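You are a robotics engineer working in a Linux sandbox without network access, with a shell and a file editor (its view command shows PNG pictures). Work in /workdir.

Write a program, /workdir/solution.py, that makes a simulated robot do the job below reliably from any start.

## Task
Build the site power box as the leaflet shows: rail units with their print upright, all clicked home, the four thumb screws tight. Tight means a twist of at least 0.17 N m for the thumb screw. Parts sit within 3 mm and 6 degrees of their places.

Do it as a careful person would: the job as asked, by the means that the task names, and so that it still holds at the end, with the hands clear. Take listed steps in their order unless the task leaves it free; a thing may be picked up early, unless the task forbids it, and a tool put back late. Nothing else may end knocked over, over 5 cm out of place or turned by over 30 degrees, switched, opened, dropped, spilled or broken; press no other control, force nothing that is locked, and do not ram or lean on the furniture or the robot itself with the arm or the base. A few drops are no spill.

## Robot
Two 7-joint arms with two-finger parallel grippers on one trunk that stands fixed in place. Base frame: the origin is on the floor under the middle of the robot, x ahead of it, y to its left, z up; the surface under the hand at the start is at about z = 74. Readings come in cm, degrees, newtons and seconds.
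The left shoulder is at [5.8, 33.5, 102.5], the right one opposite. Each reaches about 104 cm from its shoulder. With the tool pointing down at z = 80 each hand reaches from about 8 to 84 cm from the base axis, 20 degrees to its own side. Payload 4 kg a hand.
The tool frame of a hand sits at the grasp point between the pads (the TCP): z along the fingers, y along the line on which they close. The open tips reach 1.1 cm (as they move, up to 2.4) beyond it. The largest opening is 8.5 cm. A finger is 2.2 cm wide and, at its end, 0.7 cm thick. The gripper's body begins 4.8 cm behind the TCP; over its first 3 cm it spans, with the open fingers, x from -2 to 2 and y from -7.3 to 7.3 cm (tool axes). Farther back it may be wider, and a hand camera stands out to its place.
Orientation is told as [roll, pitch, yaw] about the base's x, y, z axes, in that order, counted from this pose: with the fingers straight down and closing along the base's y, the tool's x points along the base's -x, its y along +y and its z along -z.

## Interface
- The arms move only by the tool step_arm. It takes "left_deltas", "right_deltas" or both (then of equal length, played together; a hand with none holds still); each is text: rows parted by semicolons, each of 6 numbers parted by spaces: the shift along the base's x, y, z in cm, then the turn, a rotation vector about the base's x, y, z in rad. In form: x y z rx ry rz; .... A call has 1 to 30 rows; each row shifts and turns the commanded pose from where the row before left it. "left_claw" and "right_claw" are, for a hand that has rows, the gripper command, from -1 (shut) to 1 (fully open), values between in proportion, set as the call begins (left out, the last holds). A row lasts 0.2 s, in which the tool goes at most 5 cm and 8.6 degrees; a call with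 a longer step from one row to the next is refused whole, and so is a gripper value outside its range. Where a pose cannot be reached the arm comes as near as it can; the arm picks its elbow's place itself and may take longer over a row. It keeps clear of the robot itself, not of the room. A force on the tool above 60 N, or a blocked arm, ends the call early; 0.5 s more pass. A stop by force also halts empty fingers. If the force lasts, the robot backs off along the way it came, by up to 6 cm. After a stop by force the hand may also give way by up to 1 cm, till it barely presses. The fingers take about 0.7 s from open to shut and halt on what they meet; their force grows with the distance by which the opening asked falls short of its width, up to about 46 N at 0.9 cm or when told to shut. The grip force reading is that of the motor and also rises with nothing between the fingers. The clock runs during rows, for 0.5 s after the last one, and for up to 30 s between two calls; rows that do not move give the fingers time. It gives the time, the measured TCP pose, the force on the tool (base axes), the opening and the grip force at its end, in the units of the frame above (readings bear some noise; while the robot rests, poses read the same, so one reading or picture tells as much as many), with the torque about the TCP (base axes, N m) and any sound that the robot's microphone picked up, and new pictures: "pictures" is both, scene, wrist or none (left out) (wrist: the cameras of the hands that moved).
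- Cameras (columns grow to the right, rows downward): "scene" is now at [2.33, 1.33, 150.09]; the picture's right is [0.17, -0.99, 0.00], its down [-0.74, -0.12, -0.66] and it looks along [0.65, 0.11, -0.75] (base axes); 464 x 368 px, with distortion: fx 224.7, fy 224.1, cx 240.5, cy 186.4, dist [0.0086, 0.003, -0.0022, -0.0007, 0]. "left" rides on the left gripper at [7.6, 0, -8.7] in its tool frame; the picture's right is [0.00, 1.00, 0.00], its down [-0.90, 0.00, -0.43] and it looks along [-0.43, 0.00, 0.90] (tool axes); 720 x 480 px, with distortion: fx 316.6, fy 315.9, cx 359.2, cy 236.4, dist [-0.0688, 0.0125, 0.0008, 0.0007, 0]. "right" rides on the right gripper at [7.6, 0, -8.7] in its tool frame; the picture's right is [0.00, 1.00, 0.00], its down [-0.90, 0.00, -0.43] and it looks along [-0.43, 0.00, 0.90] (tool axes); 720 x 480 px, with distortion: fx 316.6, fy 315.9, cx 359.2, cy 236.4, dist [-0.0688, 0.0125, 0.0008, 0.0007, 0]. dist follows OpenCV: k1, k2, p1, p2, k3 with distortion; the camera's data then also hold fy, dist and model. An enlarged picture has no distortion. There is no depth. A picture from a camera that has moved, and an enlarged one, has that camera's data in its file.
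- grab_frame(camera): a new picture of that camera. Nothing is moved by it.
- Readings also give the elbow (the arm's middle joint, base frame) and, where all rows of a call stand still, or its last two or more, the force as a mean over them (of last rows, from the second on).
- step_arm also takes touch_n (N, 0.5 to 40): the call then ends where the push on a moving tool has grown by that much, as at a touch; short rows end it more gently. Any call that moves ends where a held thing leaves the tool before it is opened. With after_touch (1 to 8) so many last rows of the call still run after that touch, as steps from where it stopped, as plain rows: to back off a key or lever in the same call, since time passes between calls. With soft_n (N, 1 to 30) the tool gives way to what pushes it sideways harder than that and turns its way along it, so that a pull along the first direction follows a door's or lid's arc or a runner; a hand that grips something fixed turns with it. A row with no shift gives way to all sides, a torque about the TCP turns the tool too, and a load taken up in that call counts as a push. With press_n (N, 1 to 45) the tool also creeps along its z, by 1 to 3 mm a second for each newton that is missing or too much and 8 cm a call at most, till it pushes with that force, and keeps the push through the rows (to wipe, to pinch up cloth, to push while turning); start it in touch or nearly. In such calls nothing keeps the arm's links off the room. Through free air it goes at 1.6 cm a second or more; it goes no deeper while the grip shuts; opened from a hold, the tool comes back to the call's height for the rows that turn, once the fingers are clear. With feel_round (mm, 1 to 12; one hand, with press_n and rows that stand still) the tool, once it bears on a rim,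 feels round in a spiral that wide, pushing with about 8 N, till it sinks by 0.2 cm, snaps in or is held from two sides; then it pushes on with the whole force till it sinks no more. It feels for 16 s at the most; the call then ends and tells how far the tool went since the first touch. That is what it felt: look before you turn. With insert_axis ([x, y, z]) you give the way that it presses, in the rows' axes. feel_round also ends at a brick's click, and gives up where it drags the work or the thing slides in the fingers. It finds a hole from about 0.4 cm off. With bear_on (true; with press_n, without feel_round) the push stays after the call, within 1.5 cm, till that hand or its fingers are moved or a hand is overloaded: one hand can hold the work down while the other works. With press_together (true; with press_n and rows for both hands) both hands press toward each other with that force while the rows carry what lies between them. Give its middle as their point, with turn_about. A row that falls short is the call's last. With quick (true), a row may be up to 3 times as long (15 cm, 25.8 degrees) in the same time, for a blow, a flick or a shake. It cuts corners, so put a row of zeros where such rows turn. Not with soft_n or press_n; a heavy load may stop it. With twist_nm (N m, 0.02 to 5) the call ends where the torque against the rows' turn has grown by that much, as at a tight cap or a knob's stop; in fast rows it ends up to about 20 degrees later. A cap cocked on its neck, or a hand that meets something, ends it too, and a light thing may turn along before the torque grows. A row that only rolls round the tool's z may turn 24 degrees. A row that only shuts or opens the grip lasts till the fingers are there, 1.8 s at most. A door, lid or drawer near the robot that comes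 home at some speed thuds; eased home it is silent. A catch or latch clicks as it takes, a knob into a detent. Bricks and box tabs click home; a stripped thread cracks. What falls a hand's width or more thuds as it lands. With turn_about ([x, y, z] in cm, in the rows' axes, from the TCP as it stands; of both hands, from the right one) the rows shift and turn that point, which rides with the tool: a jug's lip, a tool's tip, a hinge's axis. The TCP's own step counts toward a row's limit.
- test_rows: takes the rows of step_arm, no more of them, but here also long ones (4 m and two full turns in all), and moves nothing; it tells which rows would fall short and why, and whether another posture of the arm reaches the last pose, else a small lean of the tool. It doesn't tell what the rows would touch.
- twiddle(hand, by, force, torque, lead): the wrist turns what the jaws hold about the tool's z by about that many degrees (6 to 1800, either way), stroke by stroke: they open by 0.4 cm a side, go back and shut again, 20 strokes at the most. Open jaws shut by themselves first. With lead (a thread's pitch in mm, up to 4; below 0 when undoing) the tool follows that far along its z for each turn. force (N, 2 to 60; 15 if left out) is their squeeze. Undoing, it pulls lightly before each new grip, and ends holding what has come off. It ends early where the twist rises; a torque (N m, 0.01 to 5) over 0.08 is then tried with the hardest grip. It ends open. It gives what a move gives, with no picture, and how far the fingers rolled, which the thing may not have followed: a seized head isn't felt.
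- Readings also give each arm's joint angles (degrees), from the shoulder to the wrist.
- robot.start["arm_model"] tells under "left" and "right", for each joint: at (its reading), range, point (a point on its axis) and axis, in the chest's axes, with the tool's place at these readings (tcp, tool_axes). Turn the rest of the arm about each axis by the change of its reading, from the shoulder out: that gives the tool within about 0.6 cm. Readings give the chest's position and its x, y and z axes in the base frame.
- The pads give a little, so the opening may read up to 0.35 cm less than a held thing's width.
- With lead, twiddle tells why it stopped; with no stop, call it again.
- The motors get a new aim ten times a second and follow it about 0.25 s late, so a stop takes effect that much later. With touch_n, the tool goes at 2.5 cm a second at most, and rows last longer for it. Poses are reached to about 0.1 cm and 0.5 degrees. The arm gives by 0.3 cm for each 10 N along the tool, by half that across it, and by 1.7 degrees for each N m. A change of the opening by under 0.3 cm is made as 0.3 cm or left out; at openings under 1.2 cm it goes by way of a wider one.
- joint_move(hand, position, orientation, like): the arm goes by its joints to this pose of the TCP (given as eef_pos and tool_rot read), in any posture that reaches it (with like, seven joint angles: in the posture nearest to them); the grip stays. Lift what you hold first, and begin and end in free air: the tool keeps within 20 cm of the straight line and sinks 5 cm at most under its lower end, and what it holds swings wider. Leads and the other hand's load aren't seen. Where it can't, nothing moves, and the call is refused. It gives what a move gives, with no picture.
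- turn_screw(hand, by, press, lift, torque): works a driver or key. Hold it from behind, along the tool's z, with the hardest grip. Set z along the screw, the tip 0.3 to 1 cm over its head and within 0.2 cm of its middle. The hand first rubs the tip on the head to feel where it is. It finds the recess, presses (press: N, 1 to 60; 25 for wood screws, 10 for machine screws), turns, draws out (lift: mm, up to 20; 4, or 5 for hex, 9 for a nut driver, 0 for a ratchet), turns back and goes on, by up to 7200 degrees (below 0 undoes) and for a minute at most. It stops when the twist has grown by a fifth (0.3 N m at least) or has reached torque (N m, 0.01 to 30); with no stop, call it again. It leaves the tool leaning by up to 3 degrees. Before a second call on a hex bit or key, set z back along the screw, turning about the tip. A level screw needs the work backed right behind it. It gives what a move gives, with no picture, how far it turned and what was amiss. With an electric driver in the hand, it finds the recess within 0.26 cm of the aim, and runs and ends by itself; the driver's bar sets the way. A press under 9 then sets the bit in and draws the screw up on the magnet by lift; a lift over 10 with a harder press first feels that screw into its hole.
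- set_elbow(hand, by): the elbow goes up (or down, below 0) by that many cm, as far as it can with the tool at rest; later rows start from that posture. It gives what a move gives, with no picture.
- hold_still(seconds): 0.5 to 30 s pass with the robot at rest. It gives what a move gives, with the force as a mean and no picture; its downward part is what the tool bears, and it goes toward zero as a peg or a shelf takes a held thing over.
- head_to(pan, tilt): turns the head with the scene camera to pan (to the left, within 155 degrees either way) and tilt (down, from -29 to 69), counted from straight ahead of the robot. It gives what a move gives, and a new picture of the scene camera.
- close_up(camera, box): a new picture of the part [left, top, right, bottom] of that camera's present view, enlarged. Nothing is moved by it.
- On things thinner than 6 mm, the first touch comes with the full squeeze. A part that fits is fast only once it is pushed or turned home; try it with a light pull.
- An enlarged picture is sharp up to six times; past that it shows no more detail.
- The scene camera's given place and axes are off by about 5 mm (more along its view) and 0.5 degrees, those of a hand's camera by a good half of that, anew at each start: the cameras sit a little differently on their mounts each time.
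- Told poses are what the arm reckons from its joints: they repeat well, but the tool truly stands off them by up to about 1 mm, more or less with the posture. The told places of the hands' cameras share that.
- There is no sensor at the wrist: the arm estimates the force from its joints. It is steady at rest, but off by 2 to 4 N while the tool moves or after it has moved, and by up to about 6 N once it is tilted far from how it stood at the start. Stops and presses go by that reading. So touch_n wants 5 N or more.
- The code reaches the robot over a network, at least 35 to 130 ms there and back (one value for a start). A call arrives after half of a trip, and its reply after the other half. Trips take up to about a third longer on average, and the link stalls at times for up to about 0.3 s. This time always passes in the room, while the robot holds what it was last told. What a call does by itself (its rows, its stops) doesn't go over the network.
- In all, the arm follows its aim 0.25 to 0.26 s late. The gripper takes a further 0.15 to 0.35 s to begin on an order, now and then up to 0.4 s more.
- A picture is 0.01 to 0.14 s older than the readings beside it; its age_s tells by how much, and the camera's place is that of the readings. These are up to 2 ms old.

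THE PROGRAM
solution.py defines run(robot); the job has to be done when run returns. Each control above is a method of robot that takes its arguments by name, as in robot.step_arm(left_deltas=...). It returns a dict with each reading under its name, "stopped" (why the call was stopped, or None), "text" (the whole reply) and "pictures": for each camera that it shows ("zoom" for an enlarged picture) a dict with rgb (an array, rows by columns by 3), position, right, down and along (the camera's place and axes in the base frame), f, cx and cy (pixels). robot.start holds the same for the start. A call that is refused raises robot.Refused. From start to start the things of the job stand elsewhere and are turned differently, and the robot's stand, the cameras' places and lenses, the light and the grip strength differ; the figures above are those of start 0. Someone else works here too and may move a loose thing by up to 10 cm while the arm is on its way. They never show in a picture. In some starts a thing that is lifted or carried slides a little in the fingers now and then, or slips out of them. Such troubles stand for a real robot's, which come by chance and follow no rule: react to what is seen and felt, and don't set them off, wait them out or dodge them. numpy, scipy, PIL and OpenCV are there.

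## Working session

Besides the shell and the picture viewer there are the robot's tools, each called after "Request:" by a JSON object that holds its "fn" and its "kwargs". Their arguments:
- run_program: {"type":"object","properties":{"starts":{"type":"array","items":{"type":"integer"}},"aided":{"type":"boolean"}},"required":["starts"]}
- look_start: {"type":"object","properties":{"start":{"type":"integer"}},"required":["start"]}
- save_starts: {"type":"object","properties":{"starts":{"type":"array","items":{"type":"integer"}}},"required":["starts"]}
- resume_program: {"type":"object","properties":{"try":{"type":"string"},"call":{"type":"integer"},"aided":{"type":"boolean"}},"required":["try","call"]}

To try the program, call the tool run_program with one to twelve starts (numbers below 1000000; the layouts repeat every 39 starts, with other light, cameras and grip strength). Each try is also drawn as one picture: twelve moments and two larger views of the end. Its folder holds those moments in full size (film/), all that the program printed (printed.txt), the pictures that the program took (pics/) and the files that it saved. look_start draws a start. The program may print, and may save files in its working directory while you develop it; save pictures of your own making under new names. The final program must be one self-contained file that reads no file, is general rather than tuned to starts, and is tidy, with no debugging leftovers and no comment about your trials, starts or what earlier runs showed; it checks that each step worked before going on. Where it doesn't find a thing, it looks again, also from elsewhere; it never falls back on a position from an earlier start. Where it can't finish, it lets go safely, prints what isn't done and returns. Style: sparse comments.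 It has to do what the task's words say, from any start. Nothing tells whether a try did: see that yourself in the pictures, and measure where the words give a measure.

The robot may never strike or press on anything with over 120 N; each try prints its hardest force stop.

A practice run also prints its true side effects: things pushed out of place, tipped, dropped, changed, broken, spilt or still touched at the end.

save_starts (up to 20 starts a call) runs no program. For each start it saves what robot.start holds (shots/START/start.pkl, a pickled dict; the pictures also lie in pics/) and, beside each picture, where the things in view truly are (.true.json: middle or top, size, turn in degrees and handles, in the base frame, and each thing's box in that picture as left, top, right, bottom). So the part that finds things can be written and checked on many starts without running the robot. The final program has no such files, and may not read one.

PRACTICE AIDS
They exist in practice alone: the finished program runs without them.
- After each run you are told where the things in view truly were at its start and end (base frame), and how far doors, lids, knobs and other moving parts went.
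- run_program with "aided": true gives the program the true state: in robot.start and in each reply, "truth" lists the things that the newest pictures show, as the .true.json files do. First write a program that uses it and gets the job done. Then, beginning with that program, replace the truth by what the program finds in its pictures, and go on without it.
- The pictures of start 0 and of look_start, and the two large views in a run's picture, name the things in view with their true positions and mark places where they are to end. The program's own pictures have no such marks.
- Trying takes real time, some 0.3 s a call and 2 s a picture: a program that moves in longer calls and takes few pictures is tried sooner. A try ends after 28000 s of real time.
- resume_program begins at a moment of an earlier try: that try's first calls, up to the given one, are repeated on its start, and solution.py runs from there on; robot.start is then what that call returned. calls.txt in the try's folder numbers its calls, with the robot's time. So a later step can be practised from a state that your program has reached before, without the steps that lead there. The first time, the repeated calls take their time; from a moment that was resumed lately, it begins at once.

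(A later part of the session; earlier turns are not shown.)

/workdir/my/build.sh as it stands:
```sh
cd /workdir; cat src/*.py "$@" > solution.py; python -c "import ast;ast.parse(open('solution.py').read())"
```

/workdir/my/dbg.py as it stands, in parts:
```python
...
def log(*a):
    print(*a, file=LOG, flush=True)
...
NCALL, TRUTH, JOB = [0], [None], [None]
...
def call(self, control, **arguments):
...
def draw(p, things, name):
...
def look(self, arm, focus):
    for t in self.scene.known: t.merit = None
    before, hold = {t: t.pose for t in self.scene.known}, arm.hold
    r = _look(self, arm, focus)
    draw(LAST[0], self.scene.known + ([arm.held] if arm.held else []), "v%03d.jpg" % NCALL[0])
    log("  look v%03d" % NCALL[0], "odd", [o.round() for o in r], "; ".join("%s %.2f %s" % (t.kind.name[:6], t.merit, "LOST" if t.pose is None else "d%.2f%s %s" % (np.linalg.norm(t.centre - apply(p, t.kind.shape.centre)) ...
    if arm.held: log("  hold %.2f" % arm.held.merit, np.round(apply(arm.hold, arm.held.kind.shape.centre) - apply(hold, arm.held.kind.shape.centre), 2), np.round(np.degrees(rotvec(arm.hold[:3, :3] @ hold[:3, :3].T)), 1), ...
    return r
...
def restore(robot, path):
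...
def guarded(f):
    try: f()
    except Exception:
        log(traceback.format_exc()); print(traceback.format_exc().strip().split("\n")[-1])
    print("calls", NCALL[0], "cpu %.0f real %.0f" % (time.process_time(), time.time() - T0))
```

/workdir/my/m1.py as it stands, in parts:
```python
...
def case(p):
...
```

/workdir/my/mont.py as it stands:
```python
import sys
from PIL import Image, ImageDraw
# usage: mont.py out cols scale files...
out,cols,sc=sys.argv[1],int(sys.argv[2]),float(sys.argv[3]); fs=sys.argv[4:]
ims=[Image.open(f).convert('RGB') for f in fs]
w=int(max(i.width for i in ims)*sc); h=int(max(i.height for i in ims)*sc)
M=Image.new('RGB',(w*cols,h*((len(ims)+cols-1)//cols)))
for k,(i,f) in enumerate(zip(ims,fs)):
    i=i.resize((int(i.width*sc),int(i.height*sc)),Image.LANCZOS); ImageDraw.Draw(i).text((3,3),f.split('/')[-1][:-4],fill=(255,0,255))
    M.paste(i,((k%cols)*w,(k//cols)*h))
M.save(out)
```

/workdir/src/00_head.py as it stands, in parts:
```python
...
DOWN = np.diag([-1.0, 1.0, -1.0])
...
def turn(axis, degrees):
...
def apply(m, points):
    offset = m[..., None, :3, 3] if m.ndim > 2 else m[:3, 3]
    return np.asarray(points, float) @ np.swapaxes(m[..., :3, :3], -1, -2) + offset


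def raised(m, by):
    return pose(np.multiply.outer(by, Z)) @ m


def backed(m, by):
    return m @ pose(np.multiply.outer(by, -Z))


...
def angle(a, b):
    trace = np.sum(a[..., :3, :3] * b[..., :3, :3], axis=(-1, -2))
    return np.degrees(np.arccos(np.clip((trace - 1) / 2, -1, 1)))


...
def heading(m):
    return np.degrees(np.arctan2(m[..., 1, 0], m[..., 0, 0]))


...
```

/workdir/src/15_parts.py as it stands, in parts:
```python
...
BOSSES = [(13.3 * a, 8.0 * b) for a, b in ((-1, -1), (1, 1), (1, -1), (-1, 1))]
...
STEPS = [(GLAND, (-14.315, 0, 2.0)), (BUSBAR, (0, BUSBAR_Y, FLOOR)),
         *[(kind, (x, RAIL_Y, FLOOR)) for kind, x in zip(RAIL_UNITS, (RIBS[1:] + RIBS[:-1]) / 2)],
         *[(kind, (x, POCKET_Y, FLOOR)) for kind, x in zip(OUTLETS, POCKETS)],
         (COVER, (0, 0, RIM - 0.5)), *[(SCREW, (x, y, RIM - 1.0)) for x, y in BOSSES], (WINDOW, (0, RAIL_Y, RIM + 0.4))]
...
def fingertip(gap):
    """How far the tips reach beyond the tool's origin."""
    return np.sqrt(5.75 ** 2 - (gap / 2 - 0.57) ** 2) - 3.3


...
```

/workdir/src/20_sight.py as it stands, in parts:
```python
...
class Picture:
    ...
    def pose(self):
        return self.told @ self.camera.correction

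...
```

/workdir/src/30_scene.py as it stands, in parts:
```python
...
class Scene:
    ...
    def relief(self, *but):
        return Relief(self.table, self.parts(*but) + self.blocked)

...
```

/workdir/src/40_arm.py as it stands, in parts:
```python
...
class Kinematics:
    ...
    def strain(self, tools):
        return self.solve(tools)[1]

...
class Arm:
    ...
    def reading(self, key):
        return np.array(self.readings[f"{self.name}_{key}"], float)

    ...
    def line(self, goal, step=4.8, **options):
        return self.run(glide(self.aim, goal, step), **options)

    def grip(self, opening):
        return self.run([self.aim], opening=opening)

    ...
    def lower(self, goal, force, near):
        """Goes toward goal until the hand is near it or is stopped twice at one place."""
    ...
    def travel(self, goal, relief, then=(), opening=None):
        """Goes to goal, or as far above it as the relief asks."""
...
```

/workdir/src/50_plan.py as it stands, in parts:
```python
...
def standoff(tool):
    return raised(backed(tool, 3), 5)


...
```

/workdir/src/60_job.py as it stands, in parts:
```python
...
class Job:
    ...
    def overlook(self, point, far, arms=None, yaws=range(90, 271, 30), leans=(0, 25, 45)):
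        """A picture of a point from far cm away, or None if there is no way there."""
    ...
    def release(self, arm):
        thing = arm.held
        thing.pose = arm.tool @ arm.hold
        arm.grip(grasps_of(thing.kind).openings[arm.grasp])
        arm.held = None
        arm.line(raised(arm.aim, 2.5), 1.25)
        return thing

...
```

View /workdir/my/m.png

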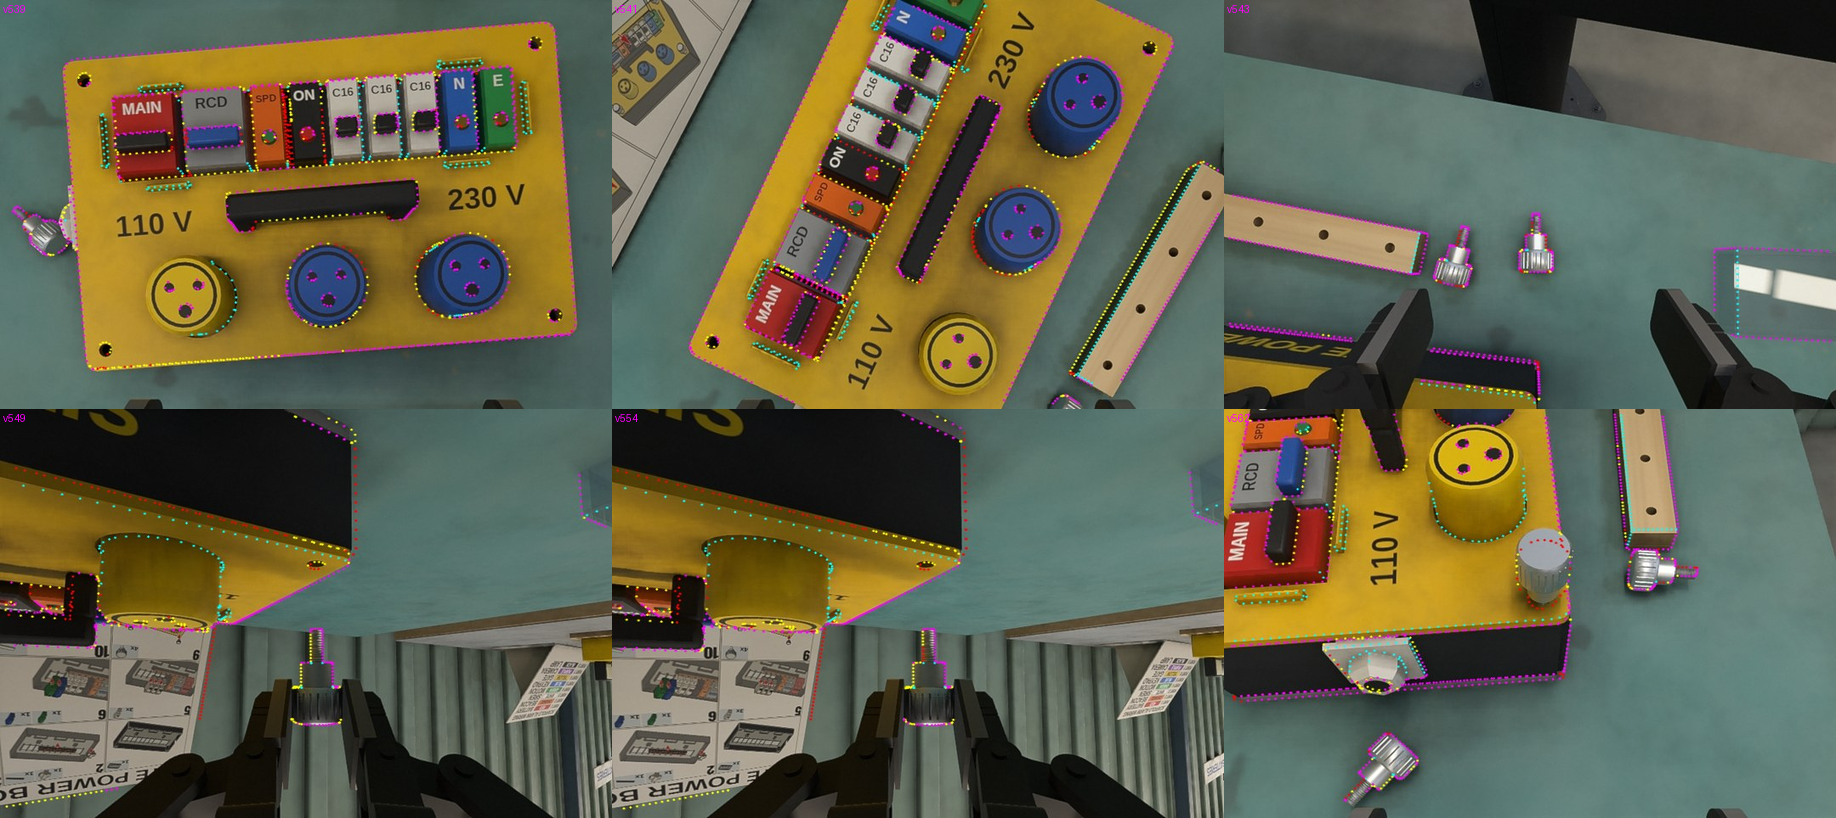

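```bash
cd /workdir
tail -2 runs/012_start7/calls.txt; cat > my/e2.py <<'E'
def run(robot):
    def f():
        job=restore(robot,'/workdir/runs/012_start7/s562.pkl'); arm=job.active; S=job.scene
        top=apply(S.case.pose,[*BOSSES[0],5.0+3.8])
        tools=backed(pose(top-1.1*Z,turn('z',np.arange(0,360,15))@DOWN),fingertip(2.2))
        tool=tools[np.argmin(arm.kinematics.strain(tools)+angle(tools,arm.aim)/90)]
        arm.travel(standoff(tool),S.relief(),[tool],3.6); job.look(arm,top)
        arm.lower(tool,12,.3)
        log(arm.readings['text'])
        for k in range(4):
            r=arm.call('twiddle',hand=arm.name,by=1800,force=15,torque=0.25,lead=0.8)
            log(heading(arm.tool),arm.reading('ft_torque'),[t for t in (TRUTH[0] or []) if 'screw' in t['name']])
            print(r['stopped'], r['text'][-300:])
            if 'twist' in r['text'] or r['stopped']: break
        arm.aim=arm.tool
        arm.line(raised(arm.aim,3))
        p=job.overlook(apply(job.scene.case.pose,STEPS[15][1]),22,[arm],leans=[45]); draw(p,job.scene.known,'v%03d.jpg'%NCALL[0])
        log([t for t in (TRUTH[0] or []) if 'screw' in t['name']])
    guarded(f)
E
bash my/build.sh my/dbg.py my/e2.py
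```

```text
561 1025.0 s step_arm
562 1025.0 s close_up
```

Request:
{"fn": "resume_program", "kwargs": {"try": "012_start7", "call": 562, "aided": true}}

```text
start 7: the program ran to its end; ended at 1219 s after 9 calls; force stops 0; side effects: none; picture: runs/013_start7/film.png
truly, at the start (base frame, cm): power box case middle [56.7, -3.0, 76.7], turned -85.0 degrees; copper busbar middle [34.6, -5.6, 75.4], turned -89.0 degrees; cable gland middle [33.0, 13.9, 75.7], turned 178.0 degrees; power box cover middle [58.7, 31.0, 76.2], turned 3.0 degrees; main switch middle [65.3, -24.3, 75.8], turned 64.0 degrees; earth leakage trip middle [49.5, -37.1, 75.8], turned 64.0 degrees; surge arrester middle [66.3, -54.1, 74.9], turned -112.0 degrees; supply lamp middle [59.4, -33.8, 74.9], turned -162.0 degrees; circuit breaker middle [50.7, -26.2, 77.4], turned -84.0 degrees; circuit breaker middle [68.4, -33.5, 74.9], turned -88.0 degrees; circuit breaker middle [36.1, -41.2, 74.9], turned 160.0 degrees; neutral block middle [65.3, -43.0, 74.9], turned 95.0 degrees; earth block middle [41.0, -25.2, 74.9], turned -180.0 degrees; yellow site outlet middle [32.8, -22.9, 76.6], turned -103.0 degrees; blue site outlet middle [36.0, -52.9, 76.6], turned -92.0 degrees; blue site outlet middle [46.3, -56.8, 76.6], turned -73.0 degrees
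truly, at the end (base frame, cm): power box case middle [56.7, -3.0, 76.7], turned -86.0 degrees; cable gland middle [55.7, 11.3, 77.7], turned 95.0 degrees; power box cover middle [56.8, -3.0, 81.0], turned -85.0 degrees; main switch middle [60.2, 7.0, 78.0], turned -86.0 degrees; earth leakage trip middle [60.5, 3.0, 78.0], turned -86.0 degrees; surge arrester middle [60.7, -0.1, 77.6], turned -86.0 degrees; supply lamp middle [60.9, -2.3, 77.6], turned -85.0 degrees; circuit breaker middle [61.1, -4.5, 78.0], turned -85.0 degrees; circuit breaker middle [61.2, -6.7, 78.0], turned -85.0 degrees; circuit breaker middle [61.4, -8.8, 78.0], turned -86.0 degrees; neutral block middle [61.6, -11.0, 77.6], turned -86.0 degrees; earth block middle [61.7, -13.2, 77.6], turned -86.0 degrees; yellow site outlet middle [50.8, 4.2, 78.5], turned -86.0 degrees; blue site outlet middle [51.9, -11.0, 78.5], turned -85.0 degrees; blue site outlet middle [51.3, -3.4, 78.5], turned -86.0 degrees; breaker window middle [37.5, 33.8, 75.2], turned 99.0 degrees
None ger_gap: 8.52
right_grasp_force: 0.0
right_joint angles: [-56.0, 6.1, -32.3, 100.6, 3.3, 74.1, 22.8]
right_elbow: [7.81, -36.82, 144.4]
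chest position: [-0.01, -0.01, 102.49]
chest axes: [[1.0, 0.0, 0.0], [0.0, 1.0, 0.0], [0.0, 0.0, 1.0]]
head pan, tilt: [-4.6, 63.1]
fingers rolled: 870.0
strokes: 6
None ger_gap: 8.52
right_grasp_force: 0.0
right_joint angles: [-55.9, 6.1, -32.2, 100.6, 3.2, 74.1, 22.8]
right_elbow: [7.81, -36.82, 144.4]
chest position: [-0.01, -0.01, 102.49]
chest axes: [[1.0, 0.0, 0.0], [0.0, 1.0, 0.0], [0.0, 0.0, 1.0]]
head pan, tilt: [-4.6, 63.1]
fingers rolled: 720.0
strokes: 5
the twist at the wrist rose to the torque asked for .8, 6.1, -32.1, 100.6, 3.2, 74.1, 22.8]
right_elbow: [7.81, -36.82, 144.4]
chest position: [-0.01, -0.01, 102.49]
chest axes: [[1.0, 0.0, 0.0], [0.0, 1.0, 0.0], [0.0, 0.0, 1.0]]
head pan, tilt: [-4.6, 63.1]
fingers rolled: 553.0
strokes: 6
stopped: the twist at the wrist rose to the torque asked for
calls 571 cpu 2 real 405
```

```bash
cd /workdir; grep -E "^#|look|^-?[0-9]|^\[" runs/013_start7/log.txt | cut -c1-330; grep -E "allow" runs/013_start7/log.txt;  python my/mont.py my/m.png 2 1 $(ls runs/013_start7/v*.jpg | tail -2)
```

```text
#563 1028s step_ Ldeltas=7 Lclaw=-0.15 | [47.76  9.64 92.19] t0 F[-0. -0.  0.] g3.64  
  look v564 odd [] case 0.71 d0.00o e[0. 0. 0.]; thumb  0.83 d0.03o ; thumb  0.81 d0.02o 
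#565 1032s step_ Ldeltas=5 touch_n=12 | [47.66  9.75 84.02] t0 F[0. 1. 0.] g3.64  
#566 1094s twidd by=1800 force=15 torque=0.25 lead=0.8 | [47.7   9.64 83.93] t1 F[-0.  1. -1.] g3.24  fingers rolled: 870.0 / strokes: 6
120.00000000000001 [-0.01  0.11 -0.1 ] []
#567 1154s twidd by=1800 force=15 torque=0.25 lead=0.8 | [47.74  9.58 83.84] t1 F[-1.  0. -1.] g3.24  fingers rolled: 720.0 / strokes: 5
119.89999999999999 [ 0.01 -0.05  0.03] []
#568 1216s twidd by=1800 force=15 torque=0.25 lead=0.8 | [47.69  9.63 83.74] t1 F[ 1.  0. -1.] g3.24 STOP the twist at the wrist rose to the torque asked for fingers rolled: 553.0 / strokes: 6 / stopped: the twist at the wrist rose to the torque asked for
-97.4 [-0.02  0.21  0.01] []
#569 1217s step_ Ldeltas=1 | [47.72  9.64 86.75] t1 F[-1. -1. -1.] g3.24  
#570 1219s step_ Ldeltas=7 Lclaw=1.0 | [47.77 21.55 84.98] t45 F[ 1. -2.  0.] g8.52  
[]
left joints allow a turn about the tool's z of: [170.0, -290.0]
```

View /workdir/my/m.png

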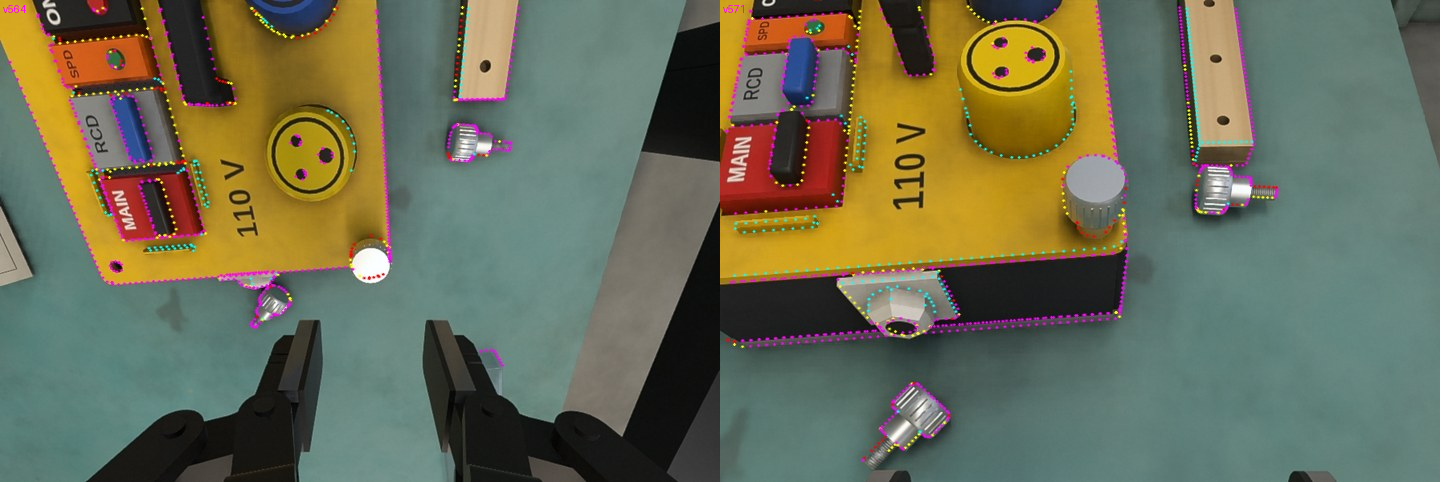

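```bash
cd /workdir
cat > my/e2.py <<'E'
def run(robot):
    def f():
        job=restore(robot,'/workdir/runs/012_start7/s562.pkl'); arm=job.active; S=job.scene
        top=apply(S.case.pose,[*BOSSES[0],5.0+3.8])
        out=np.degrees(np.arctan2(*(top-arm.kinematics.shoulder)[1::-1]))
        def at(az,z): return backed(pose(top-z*Z,turn('z',out+az)@turn('y',-25)@turn('z',180)@DOWN),fingertip(2.2)-.7)
        tool=at(55,.6); log(arm.kinematics.strain(np.array([at(a,.6) for a in (55,0,-55)])))
        arm.travel(standoff(tool),S.relief(),[tool],3.6); job.look(arm,top)
        arm.travel(tool,S.relief()); arm.lower(tool,12,.3)
        z=.6; tight=0
        for k in range(26):
            arm.grip(2.2-.3 if tight<3 else 0); a=arm.reading('ft_torque'); g=arm.reading('grasp_force')
            r=arm.run([at(az,z+.03*i/14) for i,az in enumerate(np.linspace(55,-55,15)) if i]); b=arm.reading('ft_torque'); F=arm.reading('wrist_force')
            arm.grip(3.2); c=arm.reading('ft_torque')
            log('NOTE',k,'grip',g,'Tz %.2f %.2f %.2f'%(a[2],b[2],c[2]),'Txy',(b-c)[:2].round(2),'F',(F-arm.reading('wrist_force')).round(1),r['stopped'],'heard' in r['text'] and r['text'][-60:])
            z=min(z+.03,1.15); tight+= b[2]-c[2]>.2
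            if tight>4: break
            arm.run([at(az,z) for az in np.linspace(-55,55,15)[1:]])
        arm.line(raised(arm.aim,3))
        p=job.overlook(apply(job.scene.case.pose,STEPS[15][1]),22,[arm],leans=[45]); draw(p,job.scene.known,'v%03d.jpg'%NCALL[0])
    guarded(f)
E
bash my/build.sh my/dbg.py my/e2.py
```

```text
(no output)
```

Request:
{"fn": "resume_program", "kwargs": {"try": "012_start7", "call": 562}}

```text
start 7: the program ran to its end; ended at 1280 s after 111 calls; force stops 0; side effects: none; picture: runs/014_start7/film.png
truly, at the start (base frame, cm): power box case middle [56.7, -3.0, 76.7], turned -85.0 degrees; copper busbar middle [34.6, -5.6, 75.4], turned -89.0 degrees; cable gland middle [33.0, 13.9, 75.7], turned 178.0 degrees; power box cover middle [58.7, 31.0, 76.2], turned 3.0 degrees; main switch middle [65.3, -24.3, 75.8], turned 64.0 degrees; earth leakage trip middle [49.5, -37.1, 75.8], turned 64.0 degrees; surge arrester middle [66.3, -54.1, 74.9], turned -112.0 degrees; supply lamp middle [59.4, -33.8, 74.9], turned -162.0 degrees; circuit breaker middle [50.7, -26.2, 77.4], turned -84.0 degrees; circuit breaker middle [68.4, -33.5, 74.9], turned -88.0 degrees; circuit breaker middle [36.1, -41.2, 74.9], turned 160.0 degrees; neutral block middle [65.3, -43.0, 74.9], turned 95.0 degrees; earth block middle [41.0, -25.2, 74.9], turned -180.0 degrees; yellow site outlet middle [32.8, -22.9, 76.6], turned -103.0 degrees; blue site outlet middle [36.0, -52.9, 76.6], turned -92.0 degrees; blue site outlet middle [46.3, -56.8, 76.6], turned -73.0 degrees
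truly, at the end (base frame, cm): power box case middle [56.7, -3.0, 76.7], turned -86.0 degrees; cable gland middle [55.7, 11.3, 77.7], turned 95.0 degrees; power box cover middle [56.8, -3.0, 81.0], turned -85.0 degrees; main switch middle [60.2, 7.0, 78.0], turned -86.0 degrees; earth leakage trip middle [60.5, 3.0, 78.0], turned -86.0 degrees; surge arrester middle [60.7, -0.1, 77.6], turned -86.0 degrees; supply lamp middle [60.9, -2.3, 77.6], turned -85.0 degrees; circuit breaker middle [61.1, -4.5, 78.0], turned -86.0 degrees; circuit breaker middle [61.2, -6.7, 78.0], turned -86.0 degrees; circuit breaker middle [61.4, -8.8, 78.0], turned -86.0 degrees; neutral block middle [61.6, -11.0, 77.6], turned -86.0 degrees; earth block middle [61.7, -13.2, 77.6], turned -86.0 degrees; yellow site outlet middle [50.8, 4.2, 78.5], turned -86.0 degrees; blue site outlet middle [51.9, -11.0, 78.5], turned -85.0 degrees; blue site outlet middle [51.4, -3.4, 78.5], turned -86.0 degrees; breaker window middle [37.5, 33.8, 75.2], turned 99.0 degrees
calls 673 cpu 3 real 470
```

```bash
cd /workdir; ls src; wc -l src/*.py; ls runs | tail -20
```

```text
00_head.py
05_col.py
10_shape.py
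15_parts.py
20_sight.py
30_scene.py
35_room.py
40_arm.py
50_plan.py
60_job.py
  111 src/00_head.py
   47 src/05_col.py
  108 src/10_shape.py
  216 src/15_parts.py
  309 src/20_sight.py
  118 src/30_scene.py
   98 src/35_room.py
  248 src/40_arm.py
  182 src/50_plan.py
  247 src/60_job.py
 1684 total
005_start0
006_start29
007_start29
008_start0
008_start10
008_start16
008_start21
008_start27
008_start3
008_start38
008_start7
009_start2
010_start2
011_start2
011_start29
011_start3
011_start7
012_start7
013_start7
014_start7
```

```bash
cd /workdir; grep NOTE runs/014_start7/log.txt | tail -60; ls runs/014_start7; cat my/e2.py
```

```text
NOTE 0 grip 20.6 Tz 0.18 -0.10 -0.13 Txy [ 0.06 -0.07] F [-0.3 -2.8 -0.5] None False
NOTE 1 grip 17.2 Tz -0.28 -0.14 -0.15 Txy [0.02 0.11] F [ 0.3 -2.3  0.7] None False
NOTE 2 grip 16.0 Tz -0.02 -0.16 -0.11 Txy [0.03 0.05] F [ 0.  -0.4  0.4] None False
NOTE 3 grip 16.4 Tz -0.10 -0.01 0.01 Txy [-0.07  0.08] F [ 0.6 -1.9  0.2] None False
NOTE 4 grip 16.8 Tz 0.04 0.11 0.06 Txy [-0.1  -0.08] F [ 0.7 -2.8  0.4] None False
NOTE 5 grip 16.7 Tz -0.05 0.05 0.06 Txy [-0.06  0.  ] F [ 0.5 -2.3 -0.2] None False
NOTE 6 grip 17.1 Tz -0.07 -0.08 -0.10 Txy [ 0.   -0.02] F [ 0.8 -0.4  0.1] None False
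NOTE 7 grip 20.5 Tz 0.13 0.05 0.14 Txy [-0.01  0.03] F [ 0.4 -2.6  0. ] None False
NOTE 8 grip 15.8 Tz -0.11 0.05 0.07 Txy [0.   0.09] F [-0.1  0.   0. ] None False
NOTE 9 grip 16.6 Tz -0.18 0.20 0.14 Txy [ 0.   -0.09] F [ 0.3 -3.  -0.5] None False
NOTE 10 grip 16.2 Tz 0.11 -0.03 -0.01 Txy [0.02 0.01] F [-0.1  0.3  0. ] None False
NOTE 11 grip 16.6 Tz -0.06 -0.06 -0.04 Txy [ 0.06 -0.03] F [0.  0.6 0. ] None False
NOTE 12 grip 16.2 Tz 0.02 0.00 0.02 Txy [0.01 0.05] F [-0.2  0.   0. ] None False
NOTE 13 grip 16.7 Tz 0.13 -0.08 -0.01 Txy [0.07 0.04] F [ 0.9 -2.6  0.3] None False
NOTE 14 grip 16.7 Tz 0.09 -0.06 -0.03 Txy [ 0.02 -0.04] F [ 0.9 -2.8  0.1] None False
NOTE 15 grip 20.9 Tz -0.09 -0.09 -0.02 Txy [-0.08 -0.04] F [ 1.1 -1.8 -0.5] None False
NOTE 16 grip 17.0 Tz -0.02 0.00 0.01 Txy [0.01 0.02] F [0.9 0.1 0.1] None False
NOTE 17 grip 20.7 Tz -0.04 0.13 0.15 Txy [-0.04 -0.01] F [0.6 1.3 0.1] None False
NOTE 18 grip 16.3 Tz 0.05 -0.03 0.03 Txy [0.   0.05] F [ 0.3 -2.4  0.1] None False
NOTE 19 grip 20.8 Tz 0.15 0.01 0.05 Txy [0.05 0.01] F [0.  0.3 0.8] None False
NOTE 20 grip 16.2 Tz -0.01 -0.08 -0.11 Txy [-0.04 -0.03] F [ 0.2 -0.5  2. ] None False
NOTE 21 grip 16.6 Tz -0.04 -0.09 0.01 Txy [-0.03  0.05] F [ 1.  -0.2  0. ] None False
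NOTE 22 grip 16.3 Tz 0.04 0.08 0.01 Txy [0.   0.08] F [-0.5  0.8  2.3] None False
NOTE 23 grip 20.6 Tz 0.05 0.02 -0.04 Txy [-0.02  0.09] F [-0.1  1.2  1.6] None False
NOTE 24 grip 19.8 Tz 0.17 0.15 0.05 Txy [-0.04  0.06] F [0.4 0.8 0.1] None False
NOTE 25 grip 16.6 Tz 0.04 -0.07 -0.14 Txy [-0.02  0.  ] F [ 0.6 -0.1  0. ] None False
calls.txt
film
film.png
log.txt
p564.pkl
p673.pkl
pics
printed.txt
solution.py
v564.jpg
v673.jpg
def run(robot):
    def f():
        job=restore(robot,'/workdir/runs/012_start7/s562.pkl'); arm=job.active; S=job.scene
        top=apply(S.case.pose,[*BOSSES[0],5.0+3.8])
        out=np.degrees(np.arctan2(*(top-arm.kinematics.shoulder)[1::-1]))
        def at(az,z): return backed(pose(top-z*Z,turn('z',out+az)@turn('y',-25)@turn('z',180)@DOWN),fingertip(2.2)-.7)
        tool=at(55,.6); log(arm.kinematics.strain(np.array([at(a,.6) for a in (55,0,-55)])))
        arm.travel(standoff(tool),S.relief(),[tool],3.6); job.look(arm,top)
        arm.travel(tool,S.relief()); arm.lower(tool,12,.3)
        z=.6; tight=0
        for k in range(26):
            arm.grip(2.2-.3 if tight<3 else 0); a=arm.reading('ft_torque'); g=arm.reading('grasp_force')
            r=arm.run([at(az,z+.03*i/14) for i,az in enumerate(np.linspace(55,-55,15)) if i]); b=arm.reading('ft_torque'); F=arm.reading('wrist_force')
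            arm.grip(3.2); c=arm.reading('ft_torque')
            log('NOTE',k,'grip',g,'Tz %.2f %.2f %.2f'%(a[2],b[2],c[2]),'Txy',(b-c)[:2].round(2),'F',(F-arm.reading('wrist_force')).round(1),r['stopped'],'heard' in r['text'] and r['text'][-60:])
            z=min(z+.03,1.15); tight+= b[2]-c[2]>.2
            if tight>4: break
            arm.run([at(az,z) for az in np.linspace(-55,55,15)[1:]])
        arm.line(raised(arm.aim,3))
        p=job.overlook(apply(job.scene.case.pose,STEPS[15][1]),22,[arm],leans=[45]); draw(p,job.scene.known,'v%03d.jpg'%NCALL[0])
    guarded(f)
```

View /workdir/runs/014_start7/v673.jpg

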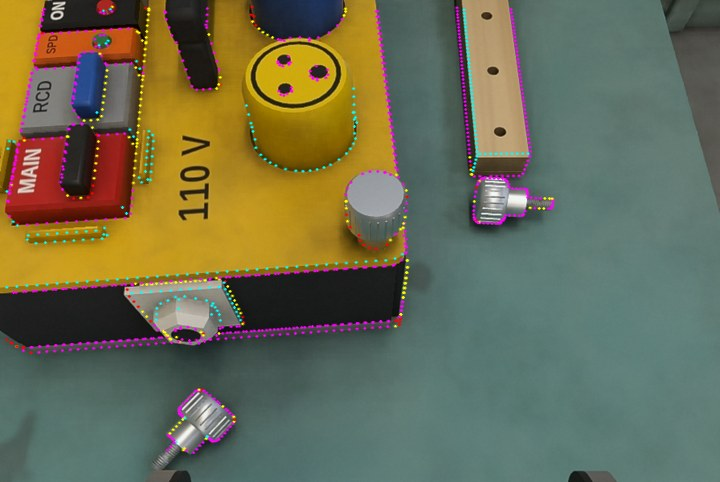

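```bash
cd /workdir; cat runs/014_start7/printed.txt | tail -30; tail -20 runs/014_start7/calls.txt | cut -c1-250
```

```text
calls 673 cpu 3 real 470
654 1238.5 s step_arm
655 1239.8 s step_arm
656 1243.2 s step_arm
657 1244.3 s step_arm
658 1247.7 s step_arm
659 1249.1 s step_arm
660 1252.4 s step_arm
661 1253.4 s step_arm
662 1256.9 s step_arm
663 1258.0 s step_arm
664 1261.4 s step_arm
665 1262.6 s step_arm
666 1266.0 s step_arm
667 1267.1 s step_arm
668 1270.5 s step_arm
669 1271.7 s step_arm
670 1275.0 s step_arm
671 1275.9 s step_arm
672 1280.2 s step_arm
673 1280.3 s close_up
```

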